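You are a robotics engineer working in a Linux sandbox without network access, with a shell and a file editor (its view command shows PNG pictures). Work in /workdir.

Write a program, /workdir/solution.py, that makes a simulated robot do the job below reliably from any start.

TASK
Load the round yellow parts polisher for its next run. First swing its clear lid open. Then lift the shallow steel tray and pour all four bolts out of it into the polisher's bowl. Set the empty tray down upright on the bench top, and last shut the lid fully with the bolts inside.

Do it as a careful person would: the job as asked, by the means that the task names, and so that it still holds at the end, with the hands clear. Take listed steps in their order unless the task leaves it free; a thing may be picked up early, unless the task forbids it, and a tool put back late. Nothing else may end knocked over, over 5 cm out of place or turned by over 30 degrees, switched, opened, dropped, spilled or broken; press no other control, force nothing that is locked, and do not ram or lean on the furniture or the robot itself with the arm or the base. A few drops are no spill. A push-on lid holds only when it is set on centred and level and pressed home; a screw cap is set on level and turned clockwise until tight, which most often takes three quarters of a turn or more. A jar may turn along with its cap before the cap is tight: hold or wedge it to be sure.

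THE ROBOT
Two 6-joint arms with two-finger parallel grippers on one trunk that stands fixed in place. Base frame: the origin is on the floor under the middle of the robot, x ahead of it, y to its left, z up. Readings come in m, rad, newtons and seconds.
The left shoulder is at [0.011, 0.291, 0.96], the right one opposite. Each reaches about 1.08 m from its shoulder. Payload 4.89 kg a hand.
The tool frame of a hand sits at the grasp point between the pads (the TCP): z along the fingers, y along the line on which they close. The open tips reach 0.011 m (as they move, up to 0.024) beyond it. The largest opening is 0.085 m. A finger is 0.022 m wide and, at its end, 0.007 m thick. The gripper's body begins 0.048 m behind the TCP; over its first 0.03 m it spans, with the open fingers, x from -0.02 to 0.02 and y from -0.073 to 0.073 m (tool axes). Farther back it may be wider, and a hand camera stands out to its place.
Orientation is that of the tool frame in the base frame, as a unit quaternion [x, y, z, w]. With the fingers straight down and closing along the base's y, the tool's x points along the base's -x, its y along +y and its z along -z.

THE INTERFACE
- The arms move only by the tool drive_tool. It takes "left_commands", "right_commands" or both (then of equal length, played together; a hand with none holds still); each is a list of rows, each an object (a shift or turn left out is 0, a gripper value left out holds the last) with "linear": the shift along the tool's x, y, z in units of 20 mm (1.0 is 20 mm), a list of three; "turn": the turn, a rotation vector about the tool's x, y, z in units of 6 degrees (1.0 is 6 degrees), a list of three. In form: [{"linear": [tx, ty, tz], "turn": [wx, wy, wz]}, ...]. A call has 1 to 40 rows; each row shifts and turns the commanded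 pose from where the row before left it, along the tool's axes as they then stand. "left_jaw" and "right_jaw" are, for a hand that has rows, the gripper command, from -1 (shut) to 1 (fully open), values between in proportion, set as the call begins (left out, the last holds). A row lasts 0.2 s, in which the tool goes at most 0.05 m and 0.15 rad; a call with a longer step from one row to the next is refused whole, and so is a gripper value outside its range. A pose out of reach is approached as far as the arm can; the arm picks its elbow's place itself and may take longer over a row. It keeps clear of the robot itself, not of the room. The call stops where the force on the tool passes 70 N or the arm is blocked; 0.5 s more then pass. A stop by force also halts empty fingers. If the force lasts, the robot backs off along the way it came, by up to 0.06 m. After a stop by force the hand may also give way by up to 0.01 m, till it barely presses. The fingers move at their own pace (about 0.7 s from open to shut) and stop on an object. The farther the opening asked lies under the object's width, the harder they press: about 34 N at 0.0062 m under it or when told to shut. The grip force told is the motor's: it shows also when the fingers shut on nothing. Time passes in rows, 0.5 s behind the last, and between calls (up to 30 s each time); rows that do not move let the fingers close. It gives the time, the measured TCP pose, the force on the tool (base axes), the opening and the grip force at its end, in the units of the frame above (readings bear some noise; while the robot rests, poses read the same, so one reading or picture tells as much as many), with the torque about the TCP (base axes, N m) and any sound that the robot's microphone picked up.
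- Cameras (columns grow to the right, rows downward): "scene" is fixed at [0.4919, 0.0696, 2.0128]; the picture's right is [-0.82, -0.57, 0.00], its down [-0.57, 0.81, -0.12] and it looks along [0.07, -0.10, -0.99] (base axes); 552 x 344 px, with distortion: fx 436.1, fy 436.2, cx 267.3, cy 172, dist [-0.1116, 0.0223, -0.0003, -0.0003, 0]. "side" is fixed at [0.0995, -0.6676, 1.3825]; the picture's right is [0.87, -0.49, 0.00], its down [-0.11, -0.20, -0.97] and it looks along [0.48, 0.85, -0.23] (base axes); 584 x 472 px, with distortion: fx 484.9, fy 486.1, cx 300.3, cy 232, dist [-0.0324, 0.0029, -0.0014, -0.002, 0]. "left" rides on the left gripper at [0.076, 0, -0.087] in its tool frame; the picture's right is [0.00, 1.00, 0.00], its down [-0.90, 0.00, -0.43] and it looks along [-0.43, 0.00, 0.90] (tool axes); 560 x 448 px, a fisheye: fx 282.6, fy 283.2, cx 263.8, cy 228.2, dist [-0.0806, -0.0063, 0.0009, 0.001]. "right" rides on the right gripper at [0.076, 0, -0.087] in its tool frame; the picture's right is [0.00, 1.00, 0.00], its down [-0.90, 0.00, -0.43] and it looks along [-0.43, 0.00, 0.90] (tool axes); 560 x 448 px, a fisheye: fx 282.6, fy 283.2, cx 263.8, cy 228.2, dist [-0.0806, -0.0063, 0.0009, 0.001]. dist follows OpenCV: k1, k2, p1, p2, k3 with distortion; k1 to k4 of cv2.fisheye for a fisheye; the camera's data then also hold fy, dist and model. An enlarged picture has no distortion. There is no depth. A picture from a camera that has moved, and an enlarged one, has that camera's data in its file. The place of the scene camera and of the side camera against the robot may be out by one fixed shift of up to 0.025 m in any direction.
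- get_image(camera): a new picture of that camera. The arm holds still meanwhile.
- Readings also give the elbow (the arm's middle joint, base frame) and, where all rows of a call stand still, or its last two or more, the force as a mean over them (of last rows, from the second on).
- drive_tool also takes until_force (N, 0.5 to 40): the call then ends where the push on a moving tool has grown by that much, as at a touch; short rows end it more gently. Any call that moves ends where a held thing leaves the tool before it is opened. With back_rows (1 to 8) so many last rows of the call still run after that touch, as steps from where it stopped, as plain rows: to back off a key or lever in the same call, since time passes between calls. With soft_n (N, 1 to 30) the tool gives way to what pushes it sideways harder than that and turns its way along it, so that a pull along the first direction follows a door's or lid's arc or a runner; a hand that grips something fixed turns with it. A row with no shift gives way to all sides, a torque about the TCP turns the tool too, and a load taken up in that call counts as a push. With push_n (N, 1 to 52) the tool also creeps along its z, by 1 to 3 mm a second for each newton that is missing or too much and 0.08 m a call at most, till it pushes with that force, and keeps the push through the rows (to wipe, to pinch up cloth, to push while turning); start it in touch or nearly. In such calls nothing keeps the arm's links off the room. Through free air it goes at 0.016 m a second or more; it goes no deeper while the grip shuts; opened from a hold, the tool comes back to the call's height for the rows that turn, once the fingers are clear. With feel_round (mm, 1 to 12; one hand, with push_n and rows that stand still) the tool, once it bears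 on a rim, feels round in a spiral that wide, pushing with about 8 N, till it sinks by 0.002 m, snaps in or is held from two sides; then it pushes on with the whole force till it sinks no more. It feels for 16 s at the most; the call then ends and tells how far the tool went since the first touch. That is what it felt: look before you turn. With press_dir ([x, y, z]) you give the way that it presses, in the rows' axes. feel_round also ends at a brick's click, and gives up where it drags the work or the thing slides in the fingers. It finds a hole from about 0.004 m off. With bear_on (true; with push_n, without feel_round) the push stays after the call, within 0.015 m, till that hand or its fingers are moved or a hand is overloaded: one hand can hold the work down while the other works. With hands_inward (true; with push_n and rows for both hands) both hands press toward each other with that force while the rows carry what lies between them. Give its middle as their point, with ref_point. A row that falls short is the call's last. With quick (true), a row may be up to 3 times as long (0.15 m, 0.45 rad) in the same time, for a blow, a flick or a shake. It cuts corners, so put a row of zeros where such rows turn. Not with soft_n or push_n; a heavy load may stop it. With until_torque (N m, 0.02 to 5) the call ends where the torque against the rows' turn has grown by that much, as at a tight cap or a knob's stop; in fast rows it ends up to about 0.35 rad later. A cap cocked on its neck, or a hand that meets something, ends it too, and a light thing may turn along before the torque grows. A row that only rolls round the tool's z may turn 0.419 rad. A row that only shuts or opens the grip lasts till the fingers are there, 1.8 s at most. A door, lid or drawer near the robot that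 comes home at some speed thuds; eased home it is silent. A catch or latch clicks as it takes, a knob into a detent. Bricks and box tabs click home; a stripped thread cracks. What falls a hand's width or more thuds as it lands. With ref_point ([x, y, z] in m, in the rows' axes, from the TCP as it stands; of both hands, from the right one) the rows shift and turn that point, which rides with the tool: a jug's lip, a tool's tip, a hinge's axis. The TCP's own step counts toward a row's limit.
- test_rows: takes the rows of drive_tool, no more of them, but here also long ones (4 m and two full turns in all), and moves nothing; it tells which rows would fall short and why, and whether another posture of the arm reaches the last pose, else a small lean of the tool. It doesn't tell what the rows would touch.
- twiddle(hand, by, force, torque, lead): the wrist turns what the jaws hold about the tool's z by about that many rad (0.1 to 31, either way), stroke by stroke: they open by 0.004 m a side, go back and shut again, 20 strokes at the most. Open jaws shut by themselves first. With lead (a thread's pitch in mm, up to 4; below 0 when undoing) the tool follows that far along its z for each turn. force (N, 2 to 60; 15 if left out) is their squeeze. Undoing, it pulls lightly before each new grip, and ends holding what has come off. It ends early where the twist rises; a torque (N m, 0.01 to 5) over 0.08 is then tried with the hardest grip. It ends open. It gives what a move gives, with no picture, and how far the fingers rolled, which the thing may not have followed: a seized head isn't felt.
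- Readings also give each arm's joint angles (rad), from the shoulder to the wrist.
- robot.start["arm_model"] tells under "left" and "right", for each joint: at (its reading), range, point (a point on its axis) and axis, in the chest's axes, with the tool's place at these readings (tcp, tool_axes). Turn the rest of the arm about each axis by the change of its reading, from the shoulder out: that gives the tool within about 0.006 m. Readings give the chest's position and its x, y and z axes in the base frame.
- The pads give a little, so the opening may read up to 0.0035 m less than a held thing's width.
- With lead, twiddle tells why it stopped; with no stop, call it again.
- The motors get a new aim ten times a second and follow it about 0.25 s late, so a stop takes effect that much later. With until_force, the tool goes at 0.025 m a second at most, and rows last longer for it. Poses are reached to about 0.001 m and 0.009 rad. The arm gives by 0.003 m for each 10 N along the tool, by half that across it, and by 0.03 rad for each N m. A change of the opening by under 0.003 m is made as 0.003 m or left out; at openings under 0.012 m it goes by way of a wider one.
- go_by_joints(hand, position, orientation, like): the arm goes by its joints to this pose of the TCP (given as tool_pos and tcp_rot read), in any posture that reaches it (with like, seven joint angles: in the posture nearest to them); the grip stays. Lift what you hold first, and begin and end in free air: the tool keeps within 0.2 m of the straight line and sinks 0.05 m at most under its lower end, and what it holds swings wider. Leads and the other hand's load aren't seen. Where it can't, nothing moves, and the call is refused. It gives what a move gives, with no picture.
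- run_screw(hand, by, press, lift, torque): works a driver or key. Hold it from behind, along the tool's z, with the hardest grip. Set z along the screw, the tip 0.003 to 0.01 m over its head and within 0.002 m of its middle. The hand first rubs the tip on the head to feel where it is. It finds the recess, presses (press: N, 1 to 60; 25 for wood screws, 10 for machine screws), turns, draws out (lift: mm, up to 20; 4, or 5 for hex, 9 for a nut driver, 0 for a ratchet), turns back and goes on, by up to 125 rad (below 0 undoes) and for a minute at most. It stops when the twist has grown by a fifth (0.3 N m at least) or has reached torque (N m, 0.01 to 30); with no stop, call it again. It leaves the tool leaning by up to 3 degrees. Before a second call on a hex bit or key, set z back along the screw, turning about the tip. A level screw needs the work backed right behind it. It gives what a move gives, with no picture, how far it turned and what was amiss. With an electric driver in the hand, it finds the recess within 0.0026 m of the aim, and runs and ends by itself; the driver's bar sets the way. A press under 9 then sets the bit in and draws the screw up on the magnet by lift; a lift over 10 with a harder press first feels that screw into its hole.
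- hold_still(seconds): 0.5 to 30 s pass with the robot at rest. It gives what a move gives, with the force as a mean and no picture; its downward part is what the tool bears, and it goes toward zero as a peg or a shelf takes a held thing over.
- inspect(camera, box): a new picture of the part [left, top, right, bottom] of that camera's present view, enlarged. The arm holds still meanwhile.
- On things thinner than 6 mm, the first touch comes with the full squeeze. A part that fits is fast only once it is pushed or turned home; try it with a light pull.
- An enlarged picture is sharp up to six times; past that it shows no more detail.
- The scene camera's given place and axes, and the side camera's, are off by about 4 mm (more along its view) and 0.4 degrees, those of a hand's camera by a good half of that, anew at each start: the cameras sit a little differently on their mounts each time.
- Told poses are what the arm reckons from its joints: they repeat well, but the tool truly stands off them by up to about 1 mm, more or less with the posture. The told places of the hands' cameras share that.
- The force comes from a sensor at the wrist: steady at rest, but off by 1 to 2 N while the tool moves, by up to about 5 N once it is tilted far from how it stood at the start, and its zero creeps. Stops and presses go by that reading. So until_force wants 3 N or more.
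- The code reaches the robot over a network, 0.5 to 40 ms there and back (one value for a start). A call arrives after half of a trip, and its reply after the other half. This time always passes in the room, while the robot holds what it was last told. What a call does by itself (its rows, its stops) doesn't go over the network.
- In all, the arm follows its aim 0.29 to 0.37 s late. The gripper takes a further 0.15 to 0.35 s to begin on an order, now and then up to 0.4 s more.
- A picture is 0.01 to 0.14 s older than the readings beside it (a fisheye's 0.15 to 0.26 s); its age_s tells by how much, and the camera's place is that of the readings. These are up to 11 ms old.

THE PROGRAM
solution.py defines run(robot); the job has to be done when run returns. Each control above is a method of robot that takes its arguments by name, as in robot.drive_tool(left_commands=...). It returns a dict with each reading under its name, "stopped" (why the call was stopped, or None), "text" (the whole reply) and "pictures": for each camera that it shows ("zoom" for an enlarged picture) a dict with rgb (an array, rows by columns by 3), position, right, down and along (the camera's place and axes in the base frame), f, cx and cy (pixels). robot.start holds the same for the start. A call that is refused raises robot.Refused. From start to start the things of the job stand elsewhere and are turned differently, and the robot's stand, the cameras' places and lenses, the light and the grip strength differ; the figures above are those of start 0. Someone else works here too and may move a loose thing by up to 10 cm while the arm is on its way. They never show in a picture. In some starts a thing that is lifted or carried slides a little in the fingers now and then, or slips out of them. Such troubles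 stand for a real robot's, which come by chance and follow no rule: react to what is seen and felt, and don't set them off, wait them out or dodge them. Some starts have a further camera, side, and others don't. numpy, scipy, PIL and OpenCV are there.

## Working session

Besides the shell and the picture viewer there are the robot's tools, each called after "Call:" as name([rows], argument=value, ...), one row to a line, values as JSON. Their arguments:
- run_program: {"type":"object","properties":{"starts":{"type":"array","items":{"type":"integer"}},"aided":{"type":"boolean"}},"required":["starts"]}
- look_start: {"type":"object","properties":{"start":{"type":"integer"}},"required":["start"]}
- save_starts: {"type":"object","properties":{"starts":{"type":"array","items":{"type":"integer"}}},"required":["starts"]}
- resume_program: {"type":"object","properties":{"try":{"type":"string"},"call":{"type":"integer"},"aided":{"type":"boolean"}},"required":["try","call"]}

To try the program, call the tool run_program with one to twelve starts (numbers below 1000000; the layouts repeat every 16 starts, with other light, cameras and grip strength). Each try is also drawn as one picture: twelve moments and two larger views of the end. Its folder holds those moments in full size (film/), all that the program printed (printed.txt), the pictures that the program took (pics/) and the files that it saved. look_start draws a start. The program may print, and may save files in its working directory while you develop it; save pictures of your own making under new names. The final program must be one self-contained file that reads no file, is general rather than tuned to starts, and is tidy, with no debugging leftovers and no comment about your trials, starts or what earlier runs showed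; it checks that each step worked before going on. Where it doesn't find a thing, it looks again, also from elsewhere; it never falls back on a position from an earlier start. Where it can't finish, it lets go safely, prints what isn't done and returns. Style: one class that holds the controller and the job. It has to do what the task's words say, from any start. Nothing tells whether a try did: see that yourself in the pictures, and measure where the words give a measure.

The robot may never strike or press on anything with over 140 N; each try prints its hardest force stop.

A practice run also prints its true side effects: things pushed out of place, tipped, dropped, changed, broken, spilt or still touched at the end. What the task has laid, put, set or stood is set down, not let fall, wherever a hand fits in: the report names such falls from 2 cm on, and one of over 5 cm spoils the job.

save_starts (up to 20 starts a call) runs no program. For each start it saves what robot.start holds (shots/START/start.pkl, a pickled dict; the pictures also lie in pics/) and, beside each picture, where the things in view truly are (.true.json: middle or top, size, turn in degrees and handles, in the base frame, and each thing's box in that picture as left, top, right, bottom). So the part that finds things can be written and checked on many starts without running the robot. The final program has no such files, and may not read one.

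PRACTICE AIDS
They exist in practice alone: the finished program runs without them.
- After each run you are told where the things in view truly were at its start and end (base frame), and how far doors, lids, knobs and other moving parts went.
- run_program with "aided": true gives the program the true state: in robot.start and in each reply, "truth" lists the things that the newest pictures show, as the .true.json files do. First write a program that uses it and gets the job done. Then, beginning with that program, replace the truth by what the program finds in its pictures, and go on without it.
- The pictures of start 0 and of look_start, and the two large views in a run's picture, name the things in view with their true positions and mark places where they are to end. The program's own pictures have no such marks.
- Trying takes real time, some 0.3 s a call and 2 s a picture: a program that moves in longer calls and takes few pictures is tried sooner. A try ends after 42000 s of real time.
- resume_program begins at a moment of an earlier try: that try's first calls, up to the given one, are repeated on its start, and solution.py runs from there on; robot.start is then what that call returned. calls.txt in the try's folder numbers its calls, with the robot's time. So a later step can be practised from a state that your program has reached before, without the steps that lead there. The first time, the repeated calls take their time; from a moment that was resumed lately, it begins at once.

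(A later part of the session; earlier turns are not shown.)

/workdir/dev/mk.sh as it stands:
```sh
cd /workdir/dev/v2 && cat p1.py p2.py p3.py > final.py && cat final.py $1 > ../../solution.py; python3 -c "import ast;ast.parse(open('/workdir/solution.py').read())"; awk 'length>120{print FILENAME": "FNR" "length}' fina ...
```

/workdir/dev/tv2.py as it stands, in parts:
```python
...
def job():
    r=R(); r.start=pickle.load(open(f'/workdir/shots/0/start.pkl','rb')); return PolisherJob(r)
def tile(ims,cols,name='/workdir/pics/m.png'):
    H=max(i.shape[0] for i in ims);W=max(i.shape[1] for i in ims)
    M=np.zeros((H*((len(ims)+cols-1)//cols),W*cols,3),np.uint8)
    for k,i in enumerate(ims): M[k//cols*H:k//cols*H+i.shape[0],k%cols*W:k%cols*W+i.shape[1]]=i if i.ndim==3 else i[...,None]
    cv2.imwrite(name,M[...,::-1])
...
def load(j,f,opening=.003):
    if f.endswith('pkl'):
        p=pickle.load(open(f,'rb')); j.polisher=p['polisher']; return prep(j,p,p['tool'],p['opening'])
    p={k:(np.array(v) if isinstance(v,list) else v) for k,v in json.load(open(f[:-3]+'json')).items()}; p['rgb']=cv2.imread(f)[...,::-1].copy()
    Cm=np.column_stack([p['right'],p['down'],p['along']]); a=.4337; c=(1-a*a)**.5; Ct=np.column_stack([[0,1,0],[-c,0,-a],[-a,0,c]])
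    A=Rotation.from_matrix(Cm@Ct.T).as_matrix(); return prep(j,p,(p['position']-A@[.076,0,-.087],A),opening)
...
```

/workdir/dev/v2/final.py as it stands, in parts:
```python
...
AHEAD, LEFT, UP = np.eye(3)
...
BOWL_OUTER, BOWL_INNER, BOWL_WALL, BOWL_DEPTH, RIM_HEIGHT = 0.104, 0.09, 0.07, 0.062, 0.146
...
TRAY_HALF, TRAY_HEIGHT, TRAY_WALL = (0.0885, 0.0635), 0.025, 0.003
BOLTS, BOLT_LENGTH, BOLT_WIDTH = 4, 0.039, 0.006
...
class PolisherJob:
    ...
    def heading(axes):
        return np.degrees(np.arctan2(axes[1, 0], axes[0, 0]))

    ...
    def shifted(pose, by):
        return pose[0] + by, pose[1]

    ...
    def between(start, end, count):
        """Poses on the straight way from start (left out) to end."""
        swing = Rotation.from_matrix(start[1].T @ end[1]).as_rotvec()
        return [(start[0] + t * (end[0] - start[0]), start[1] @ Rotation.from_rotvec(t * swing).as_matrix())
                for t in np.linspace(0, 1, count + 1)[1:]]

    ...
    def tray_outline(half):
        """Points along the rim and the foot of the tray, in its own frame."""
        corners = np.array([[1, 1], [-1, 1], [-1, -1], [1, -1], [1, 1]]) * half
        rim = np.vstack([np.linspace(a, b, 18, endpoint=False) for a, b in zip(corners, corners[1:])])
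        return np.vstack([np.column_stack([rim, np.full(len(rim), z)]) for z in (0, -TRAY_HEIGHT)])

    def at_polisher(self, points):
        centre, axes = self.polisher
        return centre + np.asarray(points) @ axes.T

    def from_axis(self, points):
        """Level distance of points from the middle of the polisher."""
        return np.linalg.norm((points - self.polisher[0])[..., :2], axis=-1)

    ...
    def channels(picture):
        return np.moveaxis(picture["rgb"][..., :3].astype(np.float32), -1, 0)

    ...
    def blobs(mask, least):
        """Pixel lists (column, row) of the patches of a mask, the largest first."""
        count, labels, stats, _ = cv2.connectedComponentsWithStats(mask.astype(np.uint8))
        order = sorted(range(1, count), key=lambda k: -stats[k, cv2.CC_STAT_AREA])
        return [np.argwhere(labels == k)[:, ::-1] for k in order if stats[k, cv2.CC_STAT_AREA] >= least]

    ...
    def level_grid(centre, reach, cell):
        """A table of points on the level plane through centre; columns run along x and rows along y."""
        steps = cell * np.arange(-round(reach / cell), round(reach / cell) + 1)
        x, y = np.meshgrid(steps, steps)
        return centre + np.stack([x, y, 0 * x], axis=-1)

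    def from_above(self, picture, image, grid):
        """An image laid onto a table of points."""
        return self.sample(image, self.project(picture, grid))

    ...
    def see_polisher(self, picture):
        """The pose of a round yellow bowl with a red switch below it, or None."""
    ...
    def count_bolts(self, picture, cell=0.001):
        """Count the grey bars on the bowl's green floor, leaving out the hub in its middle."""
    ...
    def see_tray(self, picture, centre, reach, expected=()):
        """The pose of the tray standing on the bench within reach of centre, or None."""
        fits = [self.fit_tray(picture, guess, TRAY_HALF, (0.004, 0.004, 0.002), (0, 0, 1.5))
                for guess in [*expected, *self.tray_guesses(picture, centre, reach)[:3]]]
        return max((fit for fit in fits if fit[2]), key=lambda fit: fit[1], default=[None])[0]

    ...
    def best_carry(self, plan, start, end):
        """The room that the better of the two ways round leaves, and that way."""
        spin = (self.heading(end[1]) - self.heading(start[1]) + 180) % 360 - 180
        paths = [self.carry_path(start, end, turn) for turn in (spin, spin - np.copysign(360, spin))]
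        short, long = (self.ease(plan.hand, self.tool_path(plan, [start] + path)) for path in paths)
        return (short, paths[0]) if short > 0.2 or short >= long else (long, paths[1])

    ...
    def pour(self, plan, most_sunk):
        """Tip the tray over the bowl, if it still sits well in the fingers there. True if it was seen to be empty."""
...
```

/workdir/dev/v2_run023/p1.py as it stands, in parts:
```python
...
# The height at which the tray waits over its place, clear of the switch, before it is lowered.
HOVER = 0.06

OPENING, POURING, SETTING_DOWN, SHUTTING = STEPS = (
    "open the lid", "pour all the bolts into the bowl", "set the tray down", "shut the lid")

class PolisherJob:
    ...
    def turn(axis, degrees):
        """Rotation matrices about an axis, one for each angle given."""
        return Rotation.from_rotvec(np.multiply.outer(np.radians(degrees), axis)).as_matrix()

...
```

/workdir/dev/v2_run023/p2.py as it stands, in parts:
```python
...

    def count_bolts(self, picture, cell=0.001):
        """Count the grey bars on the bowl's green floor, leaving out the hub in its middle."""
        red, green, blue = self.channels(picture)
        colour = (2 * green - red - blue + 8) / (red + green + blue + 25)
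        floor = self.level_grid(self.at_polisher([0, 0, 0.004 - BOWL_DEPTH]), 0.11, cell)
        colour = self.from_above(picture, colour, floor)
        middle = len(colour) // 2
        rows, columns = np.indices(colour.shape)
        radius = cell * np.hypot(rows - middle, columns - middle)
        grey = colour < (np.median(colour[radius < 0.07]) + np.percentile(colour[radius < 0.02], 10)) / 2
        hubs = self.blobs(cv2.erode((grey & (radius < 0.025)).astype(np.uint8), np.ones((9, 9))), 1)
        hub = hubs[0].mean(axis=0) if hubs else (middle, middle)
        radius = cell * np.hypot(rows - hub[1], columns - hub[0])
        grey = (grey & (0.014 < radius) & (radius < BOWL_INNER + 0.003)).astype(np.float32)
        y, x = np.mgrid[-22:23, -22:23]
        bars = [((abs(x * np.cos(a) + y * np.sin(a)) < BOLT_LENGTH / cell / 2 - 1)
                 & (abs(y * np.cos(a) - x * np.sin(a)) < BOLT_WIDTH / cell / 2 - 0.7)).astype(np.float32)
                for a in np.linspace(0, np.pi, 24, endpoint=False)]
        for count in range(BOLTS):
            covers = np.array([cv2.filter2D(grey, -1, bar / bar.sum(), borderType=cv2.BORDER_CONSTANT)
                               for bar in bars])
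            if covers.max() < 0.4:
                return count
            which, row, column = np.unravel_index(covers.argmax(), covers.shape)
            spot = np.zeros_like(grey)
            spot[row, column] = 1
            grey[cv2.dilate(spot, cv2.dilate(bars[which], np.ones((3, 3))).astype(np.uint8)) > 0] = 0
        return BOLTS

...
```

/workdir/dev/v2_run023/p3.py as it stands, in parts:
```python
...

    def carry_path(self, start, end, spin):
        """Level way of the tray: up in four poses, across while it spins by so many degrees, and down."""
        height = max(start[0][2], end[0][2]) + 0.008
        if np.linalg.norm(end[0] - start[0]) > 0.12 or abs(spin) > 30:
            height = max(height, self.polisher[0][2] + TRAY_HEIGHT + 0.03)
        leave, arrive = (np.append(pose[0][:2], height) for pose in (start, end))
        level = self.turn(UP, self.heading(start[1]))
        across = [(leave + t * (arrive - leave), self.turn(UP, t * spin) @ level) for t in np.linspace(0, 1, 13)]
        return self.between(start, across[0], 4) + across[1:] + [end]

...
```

```bash
cd /workdir && cat > dev/t50.py <<'EOF'
exec(open('/workdir/dev/tv2.py').read())
import os
from multiprocessing import Pool
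def one(run):
    j=job(); d='/workdir/runs/'+run
    calls=[l.split() for l in open(d+'/calls.txt')]; idx=[k for k,c in enumerate(calls) if c[-1]=='get_image']
    fs=[f for f in sorted(glob.glob(d+'/pics/*.png')) if not os.path.basename(f).startswith('000')]
    out=[run]; tray=None; grip=None
    for n,(f,k) in enumerate(zip(fs,idx)):
        p=load(j,f,.085); tool=p['tool']
        if n<3:
            j.polisher=j.see_polisher(p) or j.polisher; continue
        if tool[1][2,2]<-.99 and tool[0][2]>1.15:
            t=j.see_tray(p,j.at_polisher([-0.2,0,TRAY_HEIGHT-RIM_HEIGHT]),.38)
            if t and grip is not None and grip[2]:
                u=(grip[0]-tray[0])@tray[1]; u=tray[1][:,1]*np.sign(u[1]) if abs(u[1])/TRAY_HALF[1]>abs(u[0])/TRAY_HALF[0] else tray[1][:,0]*np.sign(u[0])
                dd=t[0]-tray[0]; v=np.cross(UP,u); v*=np.sign(v@grip[3])
                out.append(f'  lift {grip[1]:.1f}s rel {(tray[0]-j.polisher[0])[:2]*100} gripdir {u[:2]} -> moved to grip {dd@u*100:.1f} along fingers {dd@v*100:.1f} turned {(j.heading(tray[1].T@t[1])+90)%180-90:.0f}')
            if t: tray=t; grip=None
        elif tool[0][2]<.945 and grip is None and tray is not None and calls[k+1][-1]=='drive_tool':
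            dur=float(calls[k+3][1])-float(calls[k+2][1]); nxt=[c[-1] for c in calls[k+1:k+9]]
            grip=(tool[0],dur,nxt[1]=='hold_still' and nxt[2:7]==['drive_tool']*5,tool[1][:,2])
    return '\n'.join(out)
with Pool(8) as P:
    for r in P.map(one,sys.argv[1:]): print(r)
EOF
python3 dev/t50.py 016_start43 019_start51 019_start52 019_start59 020_start131074 020_start900011 022_start71 023_start75 024_start15013 015_start27 015_start33
```

```text
016_start43
  lift 2.9s rel [-23.7   2.2] gripdir [-0.1 -1. ] -> moved to grip 2.6 along fingers 0.2 turned 2
019_start51
  lift 1.5s rel [-29.4  -8. ] gripdir [0.5 0.8] -> moved to grip -0.3 along fingers -0.1 turned 0
019_start52
  lift 2.5s rel [-27.7 -10.5] gripdir [0.4 0.9] -> moved to grip 0.4 along fingers -0.0 turned -0
019_start59
  lift 1.4s rel [-23.2   2.6] gripdir [-0.1 -1. ] -> moved to grip 0.7 along fingers 0.2 turned -1
020_start131074
  lift 2.3s rel [-26.8 -15.6] gripdir [-0. -1.] -> moved to grip 1.5 along fingers 0.2 turned -0
020_start900011
  lift 1.8s rel [-23.8   2. ] gripdir [-0.1 -1. ] -> moved to grip 0.6 along fingers -0.0 turned -0
022_start71
  lift 3.0s rel [-23.3 -14.2] gripdir [ 1.  -0.1] -> moved to grip 3.3 along fingers -0.1 turned -0
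023_start75
  lift 2.2s rel [-24.2   1.7] gripdir [-0.1 -1. ] -> moved to grip 0.7 along fingers -0.0 turned 0
024_start15013
  lift 1.8s rel [-24.3   1.8] gripdir [ 0.4 -0.9] -> moved to grip 0.3 along fingers -0.3 turned -0
015_start27
  lift 3.2s rel [-23.4   1.6] gripdir [-0.1 -1. ] -> moved to grip -9.7 along fingers -0.1 turned -1
015_start33
  lift 2.8s rel [-27.4   5. ] gripdir [0.2 1. ] -> moved to grip 7.0 along fingers 0.2 turned 0
```

```bash
cd /workdir && cat > dev/t51.py <<'EOF'
exec(open('/workdir/dev/tv2.py').read())
j=job(); d='/workdir/runs/024_start707069/pics/'
j.polisher=j.see_polisher(load(j,d+'018_left.png',.085)); print(j.polisher[0]*1000)
ims=[];cs=[]
for n in ('077','080','084'):
    p=load(j,d+n+'_left.png',.085); print(n,j.count_bolts(p))
    g=j.level_grid(j.at_polisher([0,0,0.004-BOWL_DEPTH]),0.11,0.001)
    ims.append(cv2.resize(j.from_above(p,p['rgb'],g),None,fx=1.7,fy=1.7))
    r,gr,b=j.channels(p); c=j.from_above(p,(2*gr-r-b+8)/(r+gr+b+25),g)
    cs.append(cv2.resize(np.clip(c*500+30,0,255).astype(np.uint8),None,fx=1.7,fy=1.7))
tile(ims+cs,3)
EOF
python3 dev/t51.py
```

```text
[ 771.9   29.4 1044.5]
077 3
080 3
084 3
```

View /workdir/pics/m.png

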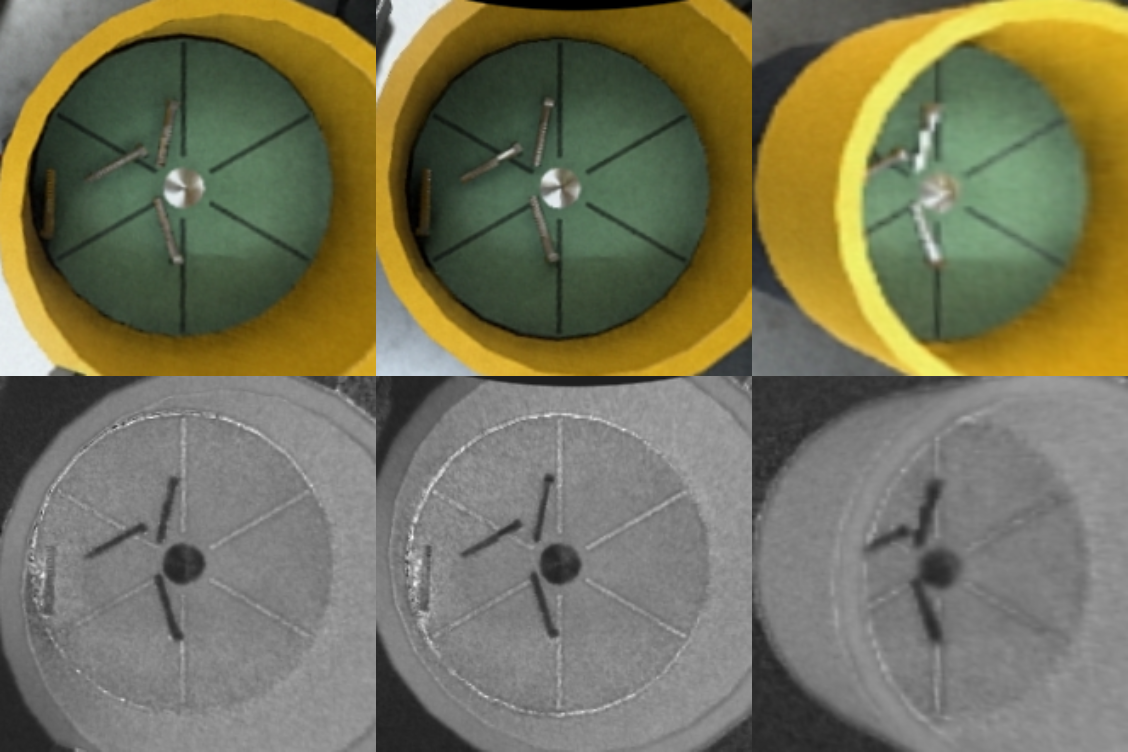

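```bash
cd /workdir && cat > dev/t52.py <<'EOF'
exec(open('/workdir/dev/tv2.py').read())
import os
from multiprocessing import Pool
def count(j,picture,mode,cell=.001,most=7):
    self=j
    red, green, blue = self.channels(picture)
    floor = self.level_grid(self.at_polisher([0, 0, 0.004 - BOWL_DEPTH]), 0.11, cell)
    middle = len(floor) // 2
    rows, columns = np.indices(floor.shape[:2])
    radius = cell * np.hypot(rows - middle, columns - middle)
    def dull(colour):
        colour=self.from_above(picture, colour/(red + green + blue + 25), floor)
        return colour < (np.median(colour[radius < 0.07]) + np.percentile(colour[radius < 0.02], 10)) / 2
    grey=dull(2 * green - red - blue + 8)
    if mode:
        other=dull(green-red+4)
        seen=cv2.morphologyEx((~other&~grey&(radius<BOWL_INNER)).astype(np.uint8),cv2.MORPH_OPEN,np.ones((3,3)))
        hull=cv2.fillConvexPoly(np.zeros_like(seen),cv2.convexHull(self.blobs(seen,1)[0].astype(np.int32)),1)
        other&=cv2.erode(hull,np.ones((3,3)))>0
        grey=other|grey if mode==1 else other
    hubs = self.blobs(cv2.erode((grey & (radius < 0.025)).astype(np.uint8), np.ones((9, 9))), 1)
    hub = hubs[0].mean(axis=0) if hubs else (middle, middle)
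    radius = cell * np.hypot(rows - hub[1], columns - hub[0])
    grey = (grey & (0.014 < radius) & (radius < BOWL_INNER + 0.003)).astype(np.float32)
    y, x = np.mgrid[-22:23, -22:23]
    bars = [((abs(x * np.cos(a) + y * np.sin(a)) < BOLT_LENGTH / cell / 2 - 1)
             & (abs(y * np.cos(a) - x * np.sin(a)) < BOLT_WIDTH / cell / 2 - 0.7)).astype(np.float32)
            for a in np.linspace(0, np.pi, 24, endpoint=False)]
    sc=[]
    for count in range(5):
        covers = np.array([cv2.filter2D(grey, -1, bar / bar.sum(), borderType=cv2.BORDER_CONSTANT) for bar in bars])
        sc.append(covers.max())
        which, row, column = np.unravel_index(covers.argmax(), covers.shape)
        spot = np.zeros_like(grey); spot[row, column] = 1
        grey[cv2.dilate(spot, cv2.dilate(bars[which], np.ones((3, 3))).astype(np.uint8)) > 0] = 0
    return sc[3:]
def one(d):
    cv2.setNumThreads(1)
    j=job(); out=[]
    fs=[f for f in sorted(glob.glob(d+'/pics/*.png')) if not os.path.basename(f).startswith('000')]
    if len(fs)<4: return out
    j.polisher=j.see_polisher(load(j,fs[2],.085))
    if not j.polisher: return out
    for f in fs[3:]:
        p=load(j,f,.085); t=p['tool']
        if abs(t[1][2,2]+.866)<.01 and j.from_axis(t[0])<.115 and .12<t[0][2]-j.polisher[0][2]<.16 and abs(t[1][2,0])<.05:
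            out.append((f[14:],[count(j,p,m) for m in (0,1,2)]))
    return out
if __name__=='__main__':
    with Pool(8) as P: res=sum(P.map(one,sorted(glob.glob('/workdir/runs/01[6-9]_*')+glob.glob('/workdir/runs/02*'))),[])
    pickle.dump(res,open('/workdir/dev/t52.pkl','wb'))
    S=np.array([r[1] for r in res]); np.set_printoptions(precision=2); print(len(S))
    for m in range(3): print(m,'miss',(S[:,m,0]<.4).sum(),'over',(S[:,m,1]>=.4).sum(),'4th',np.percentile(S[:,m,0],[5,10,25,50]),'5th',np.percentile(S[:,m,1],[50,90,99,100]))
    for (n,_),s in zip(res,S):
        if (s[:,0]<.4).any() or (s[:,1]>=.4).any(): print(n,s.ravel())
EOF
timeout 550 python3 dev/t52.py
```

```text
83
0 miss 13 over 0 4th [0.18 0.31 0.51 0.7 ] 5th [0.07 0.24 0.39 0.39]
1 miss 5 over 4 4th [0.38 0.44 0.62 0.84] 5th [0.13 0.35 0.42 0.44]
2 miss 12 over 1 4th [0.27 0.34 0.56 0.79] 5th [0.11 0.23 0.4  0.42]
016_start37/pics/126_right.png [0.51 0.14 0.47 0.4  0.28 0.11]
016_start38/pics/071_left.png [0.14 0.03 0.13 0.12 0.11 0.06]
016_start38/pics/074_left.png [0.49 0.3  0.49 0.32 0.11 0.06]
017_start37/pics/074_right.png [0.4  0.21 0.43 0.23 0.42 0.25]
018_start39/pics/090_left.png [0.7  0.32 0.69 0.41 0.69 0.4 ]
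019_start52/pics/137_left.png [0.85 0.03 0.94 0.11 0.17 0.07]
019_start59/pics/102_left.png [0.63 0.22 0.64 0.4  0.63 0.27]
020_start654333/pics/072_left.png [0.31 0.23 0.36 0.25 0.32 0.22]
020_start654333/pics/075_left.png [0.63 0.32 0.67 0.35 0.35 0.17]
022_start69/pics/080_right.png [0.34 0.28 0.37 0.35 0.38 0.21]
022_start69/pics/083_right.png [0.41 0.32 0.41 0.35 0.33 0.23]
022_start71/pics/100_left.png [0.31 0.07 0.86 0.1  0.86 0.1 ]
023_start75/pics/102_left.png [0.41 0.22 0.46 0.44 0.46 0.33]
023_start83/pics/078_left.png [0.8  0.06 0.8  0.08 0.07 0.06]
024_start333338/pics/074_left.png [0.41 0.39 0.43 0.41 0.42 0.42]
024_start707069/pics/074_left.png [0.08 0.05 0.9  0.12 0.88 0.12]
024_start707069/pics/077_left.png [0.18 0.14 0.91 0.24 0.91 0.22]
024_start707069/pics/080_left.png [0.13 0.09 0.89 0.23 0.89 0.23]
024_start707069/pics/129_left.png [0.2  0.02 0.91 0.13 0.91 0.13]
024_start707069/pics/132_left.png [0.18 0.09 0.96 0.25 0.95 0.25]
024_start707069/pics/135_left.png [0.18 0.06 0.9  0.09 0.9  0.08]
024_start88887/pics/072_left.png [0.28 0.05 0.28 0.08 0.27 0.06]
024_start88887/pics/075_left.png [0.52 0.25 0.59 0.26 0.27 0.05]
024_start987663/pics/075_left.png [0.37 0.12 0.38 0.15 0.36 0.11]
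```

```bash
cd /workdir && cat dev/rp2.py | head -40; python3 - <<'EOF'
p='/workdir/dev/v2/p2.py'
s=open(p).read()
a=s.index("    def count_bolts("); b=s.index("        hubs = self.blobs(")
s=s[:a]+'''    def count_bolts(self, picture, cell=0.001):
        """Count the bars on the bowl's green floor that are grey or mirror its yellow wall, leaving out the hub."""
        def as_dull_as_hub(colour):
            colour = self.from_above(picture, colour / (red + green + blue + 25), floor)
            return colour < (np.median(colour[radius < 0.07]) + np.percentile(colour[radius < 0.02], 10)) / 2

        red, green, blue = self.channels(picture)
        floor = self.level_grid(self.at_polisher([0, 0, 0.004 - BOWL_DEPTH]), 0.11, cell)
        middle = len(floor) // 2
        rows, columns = np.indices(floor.shape[:2])
        radius = cell * np.hypot(rows - middle, columns - middle)
        grey, warm = as_dull_as_hub(2 * green - red - blue + 8), as_dull_as_hub(green - red + 4)
        bare = cv2.morphologyEx((~grey & ~warm & (radius < BOWL_INNER)).astype(np.uint8), cv2.MORPH_OPEN, None)
        for patch in self.blobs(bare, 1)[:1]:
            in_view = cv2.fillConvexPoly(np.zeros_like(bare), cv2.convexHull(patch.astype(np.int32)), 1)
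            grey |= warm & (cv2.erode(in_view, None) > 0)
'''+s[b:]
open(p,'w').write(s)

p='/workdir/dev/v2/p3.py'
s=open(p).read()
a=s.index("    def carry_path("); b=s.index("        level = self.turn(UP, self.heading(start[1]))")
s=s[:a]+'''    def inland(self, point):
        """For a point low over the bench, one near it that keeps well away from the edges and the polisher."""
        _, y, z = (point - self.polisher[0]) @ self.polisher[1]
        y = np.clip(y, -LIFT_ASIDE, LIFT_ASIDE)
        return self.at_polisher([-np.sqrt(LIFT_RADIUS ** 2 - y ** 2), y, z]) if z < 0 else point

    def carry_path(self, start, end, spin):
        """Level way of the tray: up in four poses, across while it spins by so many degrees, and down."""
        ends, height = (start[0], end[0]), max(start[0][2], end[0][2]) + 0.008
        if np.linalg.norm(end[0] - start[0]) > 0.12 or abs(spin) > 30:
            ends, height = map(self.inland, ends), max(height, self.polisher[0][2] + TRAY_HEIGHT + 0.03)
        leave, arrive = (np.append(point[:2], height) for point in ends)
'''+s[b:]
open(p,'w').write(s)

p='/workdir/dev/v2/p1.py'
s=open(p).read()
s=s.replace("HOVER = 0.06\n","HOVER = 0.06\n# The tray rises toward an arc in front of the polisher, of this radius and reaching so far to either side.\nLIFT_RADIUS, LIFT_ASIDE = 0.265, 0.1\n")
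open(p,'w').write(s)
EOF
python3 dev/t51.py
```

```text
exec(open('/workdir/dev/tv2.py').read())
ns={}; exec(open('/workdir/dev/plan.py').read().split("if __name__")[0],ns) if False else None
from plan import truth
np.set_printoptions(precision=3,suppress=True,linewidth=200)
j=job(); rng=np.random.default_rng(int(sys.argv[2])); rooms=[]; homes=0; moved=float(sys.argv[3]); t0=time.time()
while len(rooms)<int(sys.argv[1]):
    s=len(rooms)%16 if moved<.02 else rng.integers(16); T=truth(s); C=np.array(T['polisher lid']['pivot'])-HINGE; t=T['steel parts tray']
    j.polisher=C+rng.normal(0,.003,3),j.turn(UP,rng.normal(0,1))
    a=rng.uniform(0,6.283); d=rng.uniform(.3,1)*moved
    P=np.r_[np.array(t['centre'][:2])+d*np.array([np.cos(a),np.sin(a)]),.925]; yaw=float(t['yaw'])+rng.uniform(-1,1)*moved*300; F=j.turn(UP,yaw)
    o=P+j.tray_outline(TRAY_HALF)@F.T-C
    if np.hypot(o[:,0],o[:,1]).min()<0.125 or (P-C)[0]<-.33 or (P-C)[1]<-.2: continue
    p=j.plan_tray((P,F))
    if p is None: print('none',s,C,P-C,round(yaw)); rooms.append(-1); continue
    pour,_=j.pour_path(p,np.linspace(0,POUR_TILT,11)); r=min(j.ease(p.hand,j.tool_path(p,pour)),j.best_carry(p,p.stand,pour[0])[0]); rooms.append(r)
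    j.home=P,F; pl=j.resting_places(p); h=j.way_home(p,pl[0]) is None; homes+=h
    if r<.3 or h: print(s,P-C,round(yaw),round(r,2),'nohome' if h else '',p.hand,p.quarter,p.side,p.lean,p.skew,p.ways)
print(np.percentile(rooms,[0,2,5,10,25,50]),'no way home',homes,time.time()-t0)
[ 771.9   29.4 1044.5]
077 4
080 4
084 3
```

```bash
cd /workdir && python3 - <<'EOF'
s=open('dev/rp2.py').read()
s=s.replace("    j.home=P,F;","""    way=j.best_carry(p,p.stand,pour[0])[1]; st=j.shifted(p.stand,.012*UP); fine=j.between(st,way[3],16)
    pts=np.array([c+j.tray_outline(p.half)@f.T for c,f in [st]+fine]); x,y,z=np.moveaxis((pts-j.polisher[0])@j.polisher[1],-1,0); rad=np.hypot(x,y)
    dist=np.min([np.hypot(np.maximum(rad-a,0),np.maximum(z-b,0)) for a,b in ((.105,0),(.125,-.09))],axis=0).min(axis=1); gaps.append((dist[0],dist.min()))
    j.home=P,F;""").replace("homes=0;","homes=0; gaps=[];")
s+="g=np.array(gaps); print('gap min',g[:,1].min(),'worst loss',g[np.argsort(g[:,1]-g[:,0])[:3]].ravel(), 'among close',(g[:,1]-np.minimum(g[:,0],.03)).min())\n"
open('dev/rp3.py','w').write(s)
open('dev/rp3old.py','w').write(s.replace("exec(open('/workdir/dev/tv2.py').read())","exec(open('/workdir/dev/tv2.py').read().replace('dev/v2/','dev/v2_run023/'))"))
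EOF
cd dev; export OMP_NUM_THREADS=1 OPENBLAS_NUM_THREADS=1
(python3 rp3.py 64 1 0.005 | tail -6 > /tmp/a1) & (python3 rp3old.py 64 1 0.005 | tail -6 > /tmp/a2) & (python3 rp3.py 150 2 0.1 > /tmp/a3) & (python3 rp3old.py 150 2 0.1 > /tmp/a4) & wait
for f in a1 a2; do echo $f; cat /tmp/$f; done; for f in a3 a4; do echo $f $(grep -c none /tmp/$f); tail -2 /tmp/$f; done
```

```text
a1
7 [-0.229 -0.145 -0.121] -93 0.3  left 0.0 -1 40.0 45.0 (75.0, 150.0)
7 [-0.234 -0.144 -0.121] -95 0.23  left 0.0 -1 40.0 45.0 (60.0, 150.0)
7 [-0.228 -0.145 -0.121] -95 0.23  right 0.0 -1 40.0 60.0 (45.0, 120.0)
[0.226 0.245 0.377 0.835 0.902 1.   ] no way home 0 37.13377237319946
gap min 0.009362723669930267 worst loss [0.088 0.069 0.083 0.064 0.083 0.065] among close 0.0
a2
7 [-0.229 -0.145 -0.121] -93 0.3  left 0.0 -1 40.0 45.0 (75.0, 150.0)
7 [-0.234 -0.144 -0.121] -95 0.23  left 0.0 -1 40.0 45.0 (60.0, 150.0)
7 [-0.228 -0.145 -0.121] -95 0.23  right 0.0 -1 40.0 60.0 (45.0, 120.0)
[0.226 0.245 0.377 0.835 0.902 1.   ] no way home 0 34.697614908218384
gap min 0.009362723669930267 worst loss [0.061 0.061 0.068 0.068 0.073 0.073] among close 0.0
a3 0
[0.043 0.701 0.724 0.852 0.927 1.   ] no way home 2 53.85285806655884
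gap min 0.0 worst loss [0.161 0.061 0.167 0.083 0.142 0.072] among close -0.0020080066086461124
a4 0
[0.167 0.349 0.712 0.822 0.909 1.   ] no way home 0 52.88772225379944
gap min 0.0 worst loss [0.079 0.079 0.108 0.108 0.142 0.142] among close 0.0
```

```bash
cd /workdir && sh dev/mk.sh && md5sum solution.py
```

```text
1061 final.py
fd71db341f039070fcdf9d4bd0033083  solution.py
```

Call:
run_program(starts=[555564,20391,707069,71])

```text
start 555564: the program ran to its end; ended at 343 s after 134 calls; force stops 0; side effects: none; picture: runs/025_start555564/film.png
truly, at the start (base frame, m): polisher lid middle [0.761, 0.08, 1.049], turned to -0.0 degrees (shut 0.0, open 95.0); steel parts tray middle [0.506, -0.094, 0.912], turned 9.0 degrees; polisher bowl top [0.77, 0.08, 0.984], turned -90.0 degrees; cover bolt middle [0.45, -0.126, 0.907], turned 99.0 degrees; cover bolt middle [0.472, -0.122, 0.907], turned 105.0 degrees; cover bolt middle [0.494, -0.118, 0.907], turned 99.0 degrees; cover bolt middle [0.516, -0.115, 0.907], turned 105.0 degrees; wash bench top top [0.675, 0.5, 0.9], turned -90.0 degrees
truly, at the end (base frame, m): polisher lid middle [0.761, 0.08, 1.049], turned to -0.0 degrees (shut 0.0, open 95.0); steel parts tray middle [0.538, -0.072, 0.912], turned 9.0 degrees; polisher bowl top [0.77, 0.08, 0.984], turned -90.0 degrees; cover bolt middle [0.804, 0.009, 0.989], turned 31.0 degrees; cover bolt middle [0.819, 0.033, 0.988], turned -166.0 degrees; cover bolt middle [0.706, 0.059, 0.989], turned 127.0 degrees; cover bolt middle [0.789, 0.075, 0.988], turned 100.0 degrees; wash bench top top [0.675, 0.5, 0.9], turned -90.0 degrees
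truly, parts that move: polisher lid turns from 0 (shut) to 95 (open) degrees: -0 at the start, -0 to 93.1 on the way, -0 at the end; polisher switch turns from -12 (shut) to 12 (open) degrees: -12 at the start, -12 to -12 on the way, -12 at the end; polisher disc turns from 0 (shut) to 360 (open) degrees: -0 at the start, -0 to -0 on the way, -0 at the end; ultrasonic start key slides from 0 (shut) to 4 (open) mm: -0 at the start, -0 to -0 on the way, -0 at the end; eight millimetre o-rings drawer slides from 0 (shut) to 115 (open) mm: 0 at the start, 0 to 0 on the way, 0 at the end; eighteen millimetre o-rings drawer slides from 0 (shut) to 115 (open) mm: -0 at the start, -0 to -0 on the way, -0 at the end; twenty millimetre oil seals drawer slides from 0 (shut) to 115 (open) mm: 0 at the start, 0 to 0 on the way, 0 at the end; ten millimetre sump rings drawer slides from 0 (shut) to 115 (open) mm: 0 at the start, 0 to 0 on the way, 0 at the end
The tray isn't empty yet; taking it anew.
The tray isn't empty yet; taking it anew.
Done.

start 20391: the program ran to its end; ended at 260 s after 99 calls; force stops 0; side effects: none; picture: runs/025_start20391/film.png
truly, at the start (base frame, m): polisher lid middle [0.811, 0.08, 1.049], turned to -0.0 degrees (shut 0.0, open 95.0); steel parts tray middle [0.59, -0.067, 0.912], turned -94.0 degrees; polisher bowl top [0.82, 0.08, 0.984], turned -90.0 degrees; cover bolt middle [0.572, -0.006, 0.907], turned -4.0 degrees; cover bolt middle [0.571, -0.028, 0.907], turned 2.0 degrees; cover bolt middle [0.569, -0.05, 0.907], turned -4.0 degrees; cover bolt middle [0.568, -0.072, 0.907], turned 2.0 degrees; wash bench top top [0.725, 0.5, 0.9], turned -90.0 degrees
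truly, at the end (base frame, m): polisher lid middle [0.811, 0.08, 1.049], turned to -0.0 degrees (shut 0.0, open 95.0); steel parts tray middle [0.591, -0.068, 0.912], turned -94.0 degrees; polisher bowl top [0.82, 0.08, 0.984], turned -90.0 degrees; cover bolt middle [0.795, 0.08, 0.987], turned 117.0 degrees; cover bolt middle [0.802, 0.053, 0.988], turned -25.0 degrees; cover bolt middle [0.843, 0.077, 0.988], turned 81.0 degrees; cover bolt middle [0.833, 0.127, 0.988], turned 58.0 degrees; wash bench top top [0.725, 0.5, 0.9], turned -90.0 degrees
truly, parts that move: polisher lid turns from 0 (shut) to 95 (open) degrees: -0 at the start, -0 to 93.9 on the way, -0 at the end; polisher switch turns from -12 (shut) to 12 (open) degrees: -12 at the start, -12 to -12 on the way, -12 at the end; polisher disc turns from 0 (shut) to 360 (open) degrees: -0 at the start, -0 to -0 on the way, -0 at the end; ultrasonic start key slides from 0 (shut) to 4 (open) mm: -0 at the start, -0 to -0 on the way, -0 at the end; eight millimetre o-rings drawer slides from 0 (shut) to 115 (open) mm: 0 at the start, 0 to 0 on the way, 0 at the end; eighteen millimetre o-rings drawer slides from 0 (shut) to 115 (open) mm: -0 at the start, -0 to -0 on the way, -0 at the end; twenty millimetre oil seals drawer slides from 0 (shut) to 115 (open) mm: 0 at the start, 0 to 0 on the way, 0 at the end; ten millimetre sump rings drawer slides from 0 (shut) to 115 (open) mm: 0 at the start, 0 to 0 on the way, 0 at the end
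The tray slipped out of the fingers.
The tray isn't empty yet; taking it anew.
Done.

start 707069: the program ran to its end; ended at 197 s after 69 calls; force stops 0; side effects: none; picture: runs/025_start707069/film.png
truly, at the start (base frame, m): polisher lid middle [0.761, 0.03, 1.049], turned to -0.0 degrees (shut 0.0, open 95.0); steel parts tray middle [0.518, -0.108, 0.912], turned 23.0 degrees; polisher bowl top [0.77, 0.03, 0.984], turned -90.0 degrees; cover bolt middle [0.472, -0.152, 0.907], turned 113.0 degrees; cover bolt middle [0.492, -0.143, 0.907], turned 119.0 degrees; cover bolt middle [0.512, -0.135, 0.907], turned 113.0 degrees; cover bolt middle [0.532, -0.126, 0.907], turned 119.0 degrees; wash bench top top [0.675, 0.45, 0.9], turned -90.0 degrees
truly, at the end (base frame, m): polisher lid middle [0.761, 0.03, 1.049], turned to -0.0 degrees (shut 0.0, open 95.0); steel parts tray middle [0.552, -0.091, 0.912], turned 24.0 degrees; polisher bowl top [0.77, 0.03, 0.984], turned -90.0 degrees; cover bolt middle [0.747, -0.012, 0.988], turned 136.0 degrees; cover bolt middle [0.8, 0.033, 0.987], turned -96.0 degrees; cover bolt middle [0.786, 0.029, 0.988], turned -106.0 degrees; cover bolt middle [0.751, 0.058, 0.988], turned -108.0 degrees; wash bench top top [0.675, 0.45, 0.9], turned -90.0 degrees
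truly, parts that move: polisher lid turns from 0 (shut) to 95 (open) degrees: -0 at the start, -0 to 93.5 on the way, -0 at the end; polisher switch turns from -12 (shut) to 12 (open) degrees: -12 at the start, -12 to -12 on the way, -12 at the end; polisher disc turns from 0 (shut) to 360 (open) degrees: -0 at the start, -0 to -0 on the way, -0 at the end; ultrasonic start key slides from 0 (shut) to 4 (open) mm: -0 at the start, -0 to -0 on the way, -0 at the end; eight millimetre o-rings drawer slides from 0 (shut) to 115 (open) mm: 0 at the start, 0 to 0 on the way, 0 at the end; eighteen millimetre o-rings drawer slides from 0 (shut) to 115 (open) mm: -0 at the start, -0 to -0 on the way, -0 at the end; twenty millimetre oil seals drawer slides from 0 (shut) to 115 (open) mm: 0 at the start, 0 to 0 on the way, 0 at the end; ten millimetre sump rings drawer slides from 0 (shut) to 115 (open) mm: 0 at the start, 0 to 0 on the way, 0 at the end
Done.

start 71: the program ran to its end; ended at 197 s after 71 calls; force stops 0; side effects: none; picture: runs/025_start71/film.png
truly, at the start (base frame, m): polisher lid middle [0.811, 0.08, 1.049], turned to -0.0 degrees (shut 0.0, open 95.0); steel parts tray middle [0.59, -0.067, 0.912], turned -94.0 degrees; polisher bowl top [0.82, 0.08, 0.984], turned -90.0 degrees; cover bolt middle [0.572, -0.006, 0.907], turned -4.0 degrees; cover bolt middle [0.571, -0.028, 0.907], turned 2.0 degrees; cover bolt middle [0.569, -0.05, 0.907], turned -4.0 degrees; cover bolt middle [0.568, -0.072, 0.907], turned 2.0 degrees; wash bench top top [0.725, 0.5, 0.9], turned -90.0 degrees
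truly, at the end (base frame, m): polisher lid middle [0.811, 0.08, 1.049], turned to -0.0 degrees (shut 0.0, open 95.0); steel parts tray middle [0.59, -0.064, 0.912], turned -93.0 degrees; polisher bowl top [0.82, 0.08, 0.984], turned -90.0 degrees; cover bolt middle [0.815, 0.028, 0.988], turned -22.0 degrees; cover bolt middle [0.778, 0.068, 0.988], turned 64.0 degrees; cover bolt middle [0.754, 0.047, 0.987], turned 158.0 degrees; cover bolt middle [0.78, 0.101, 0.988], turned -161.0 degrees; wash bench top top [0.725, 0.5, 0.9], turned -90.0 degrees
truly, parts that move: polisher lid turns from 0 (shut) to 95 (open) degrees: -0 at the start, -0 to 92.8 on the way, -0 at the end; polisher switch turns from -12 (shut) to 12 (open) degrees: -12 at the start, -12 to -12 on the way, -12 at the end; polisher disc turns from 0 (shut) to 360 (open) degrees: -0 at the start, -0 to -0 on the way, 0 at the end; ultrasonic start key slides from 0 (shut) to 4 (open) mm: -0 at the start, -0 to -0 on the way, -0 at the end; eight millimetre o-rings drawer slides from 0 (shut) to 115 (open) mm: 0 at the start, 0 to 0 on the way, 0 at the end; eighteen millimetre o-rings drawer slides from 0 (shut) to 115 (open) mm: -0 at the start, -0 to -0 on the way, -0 at the end; twenty millimetre oil seals drawer slides from 0 (shut) to 115 (open) mm: 0 at the start, 0 to 0 on the way, 0 at the end; ten millimetre sump rings drawer slides from 0 (shut) to 115 (open) mm: 0 at the start, 0 to 0 on the way, 0 at the end
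Done.
```

```bash
cd /workdir && mkdir -p dev/v2_run025 && cp dev/v2/p[123].py solution.py dev/v2_run025/ && md5sum solution.py
```

```text
fd71db341f039070fcdf9d4bd0033083  solution.py
```

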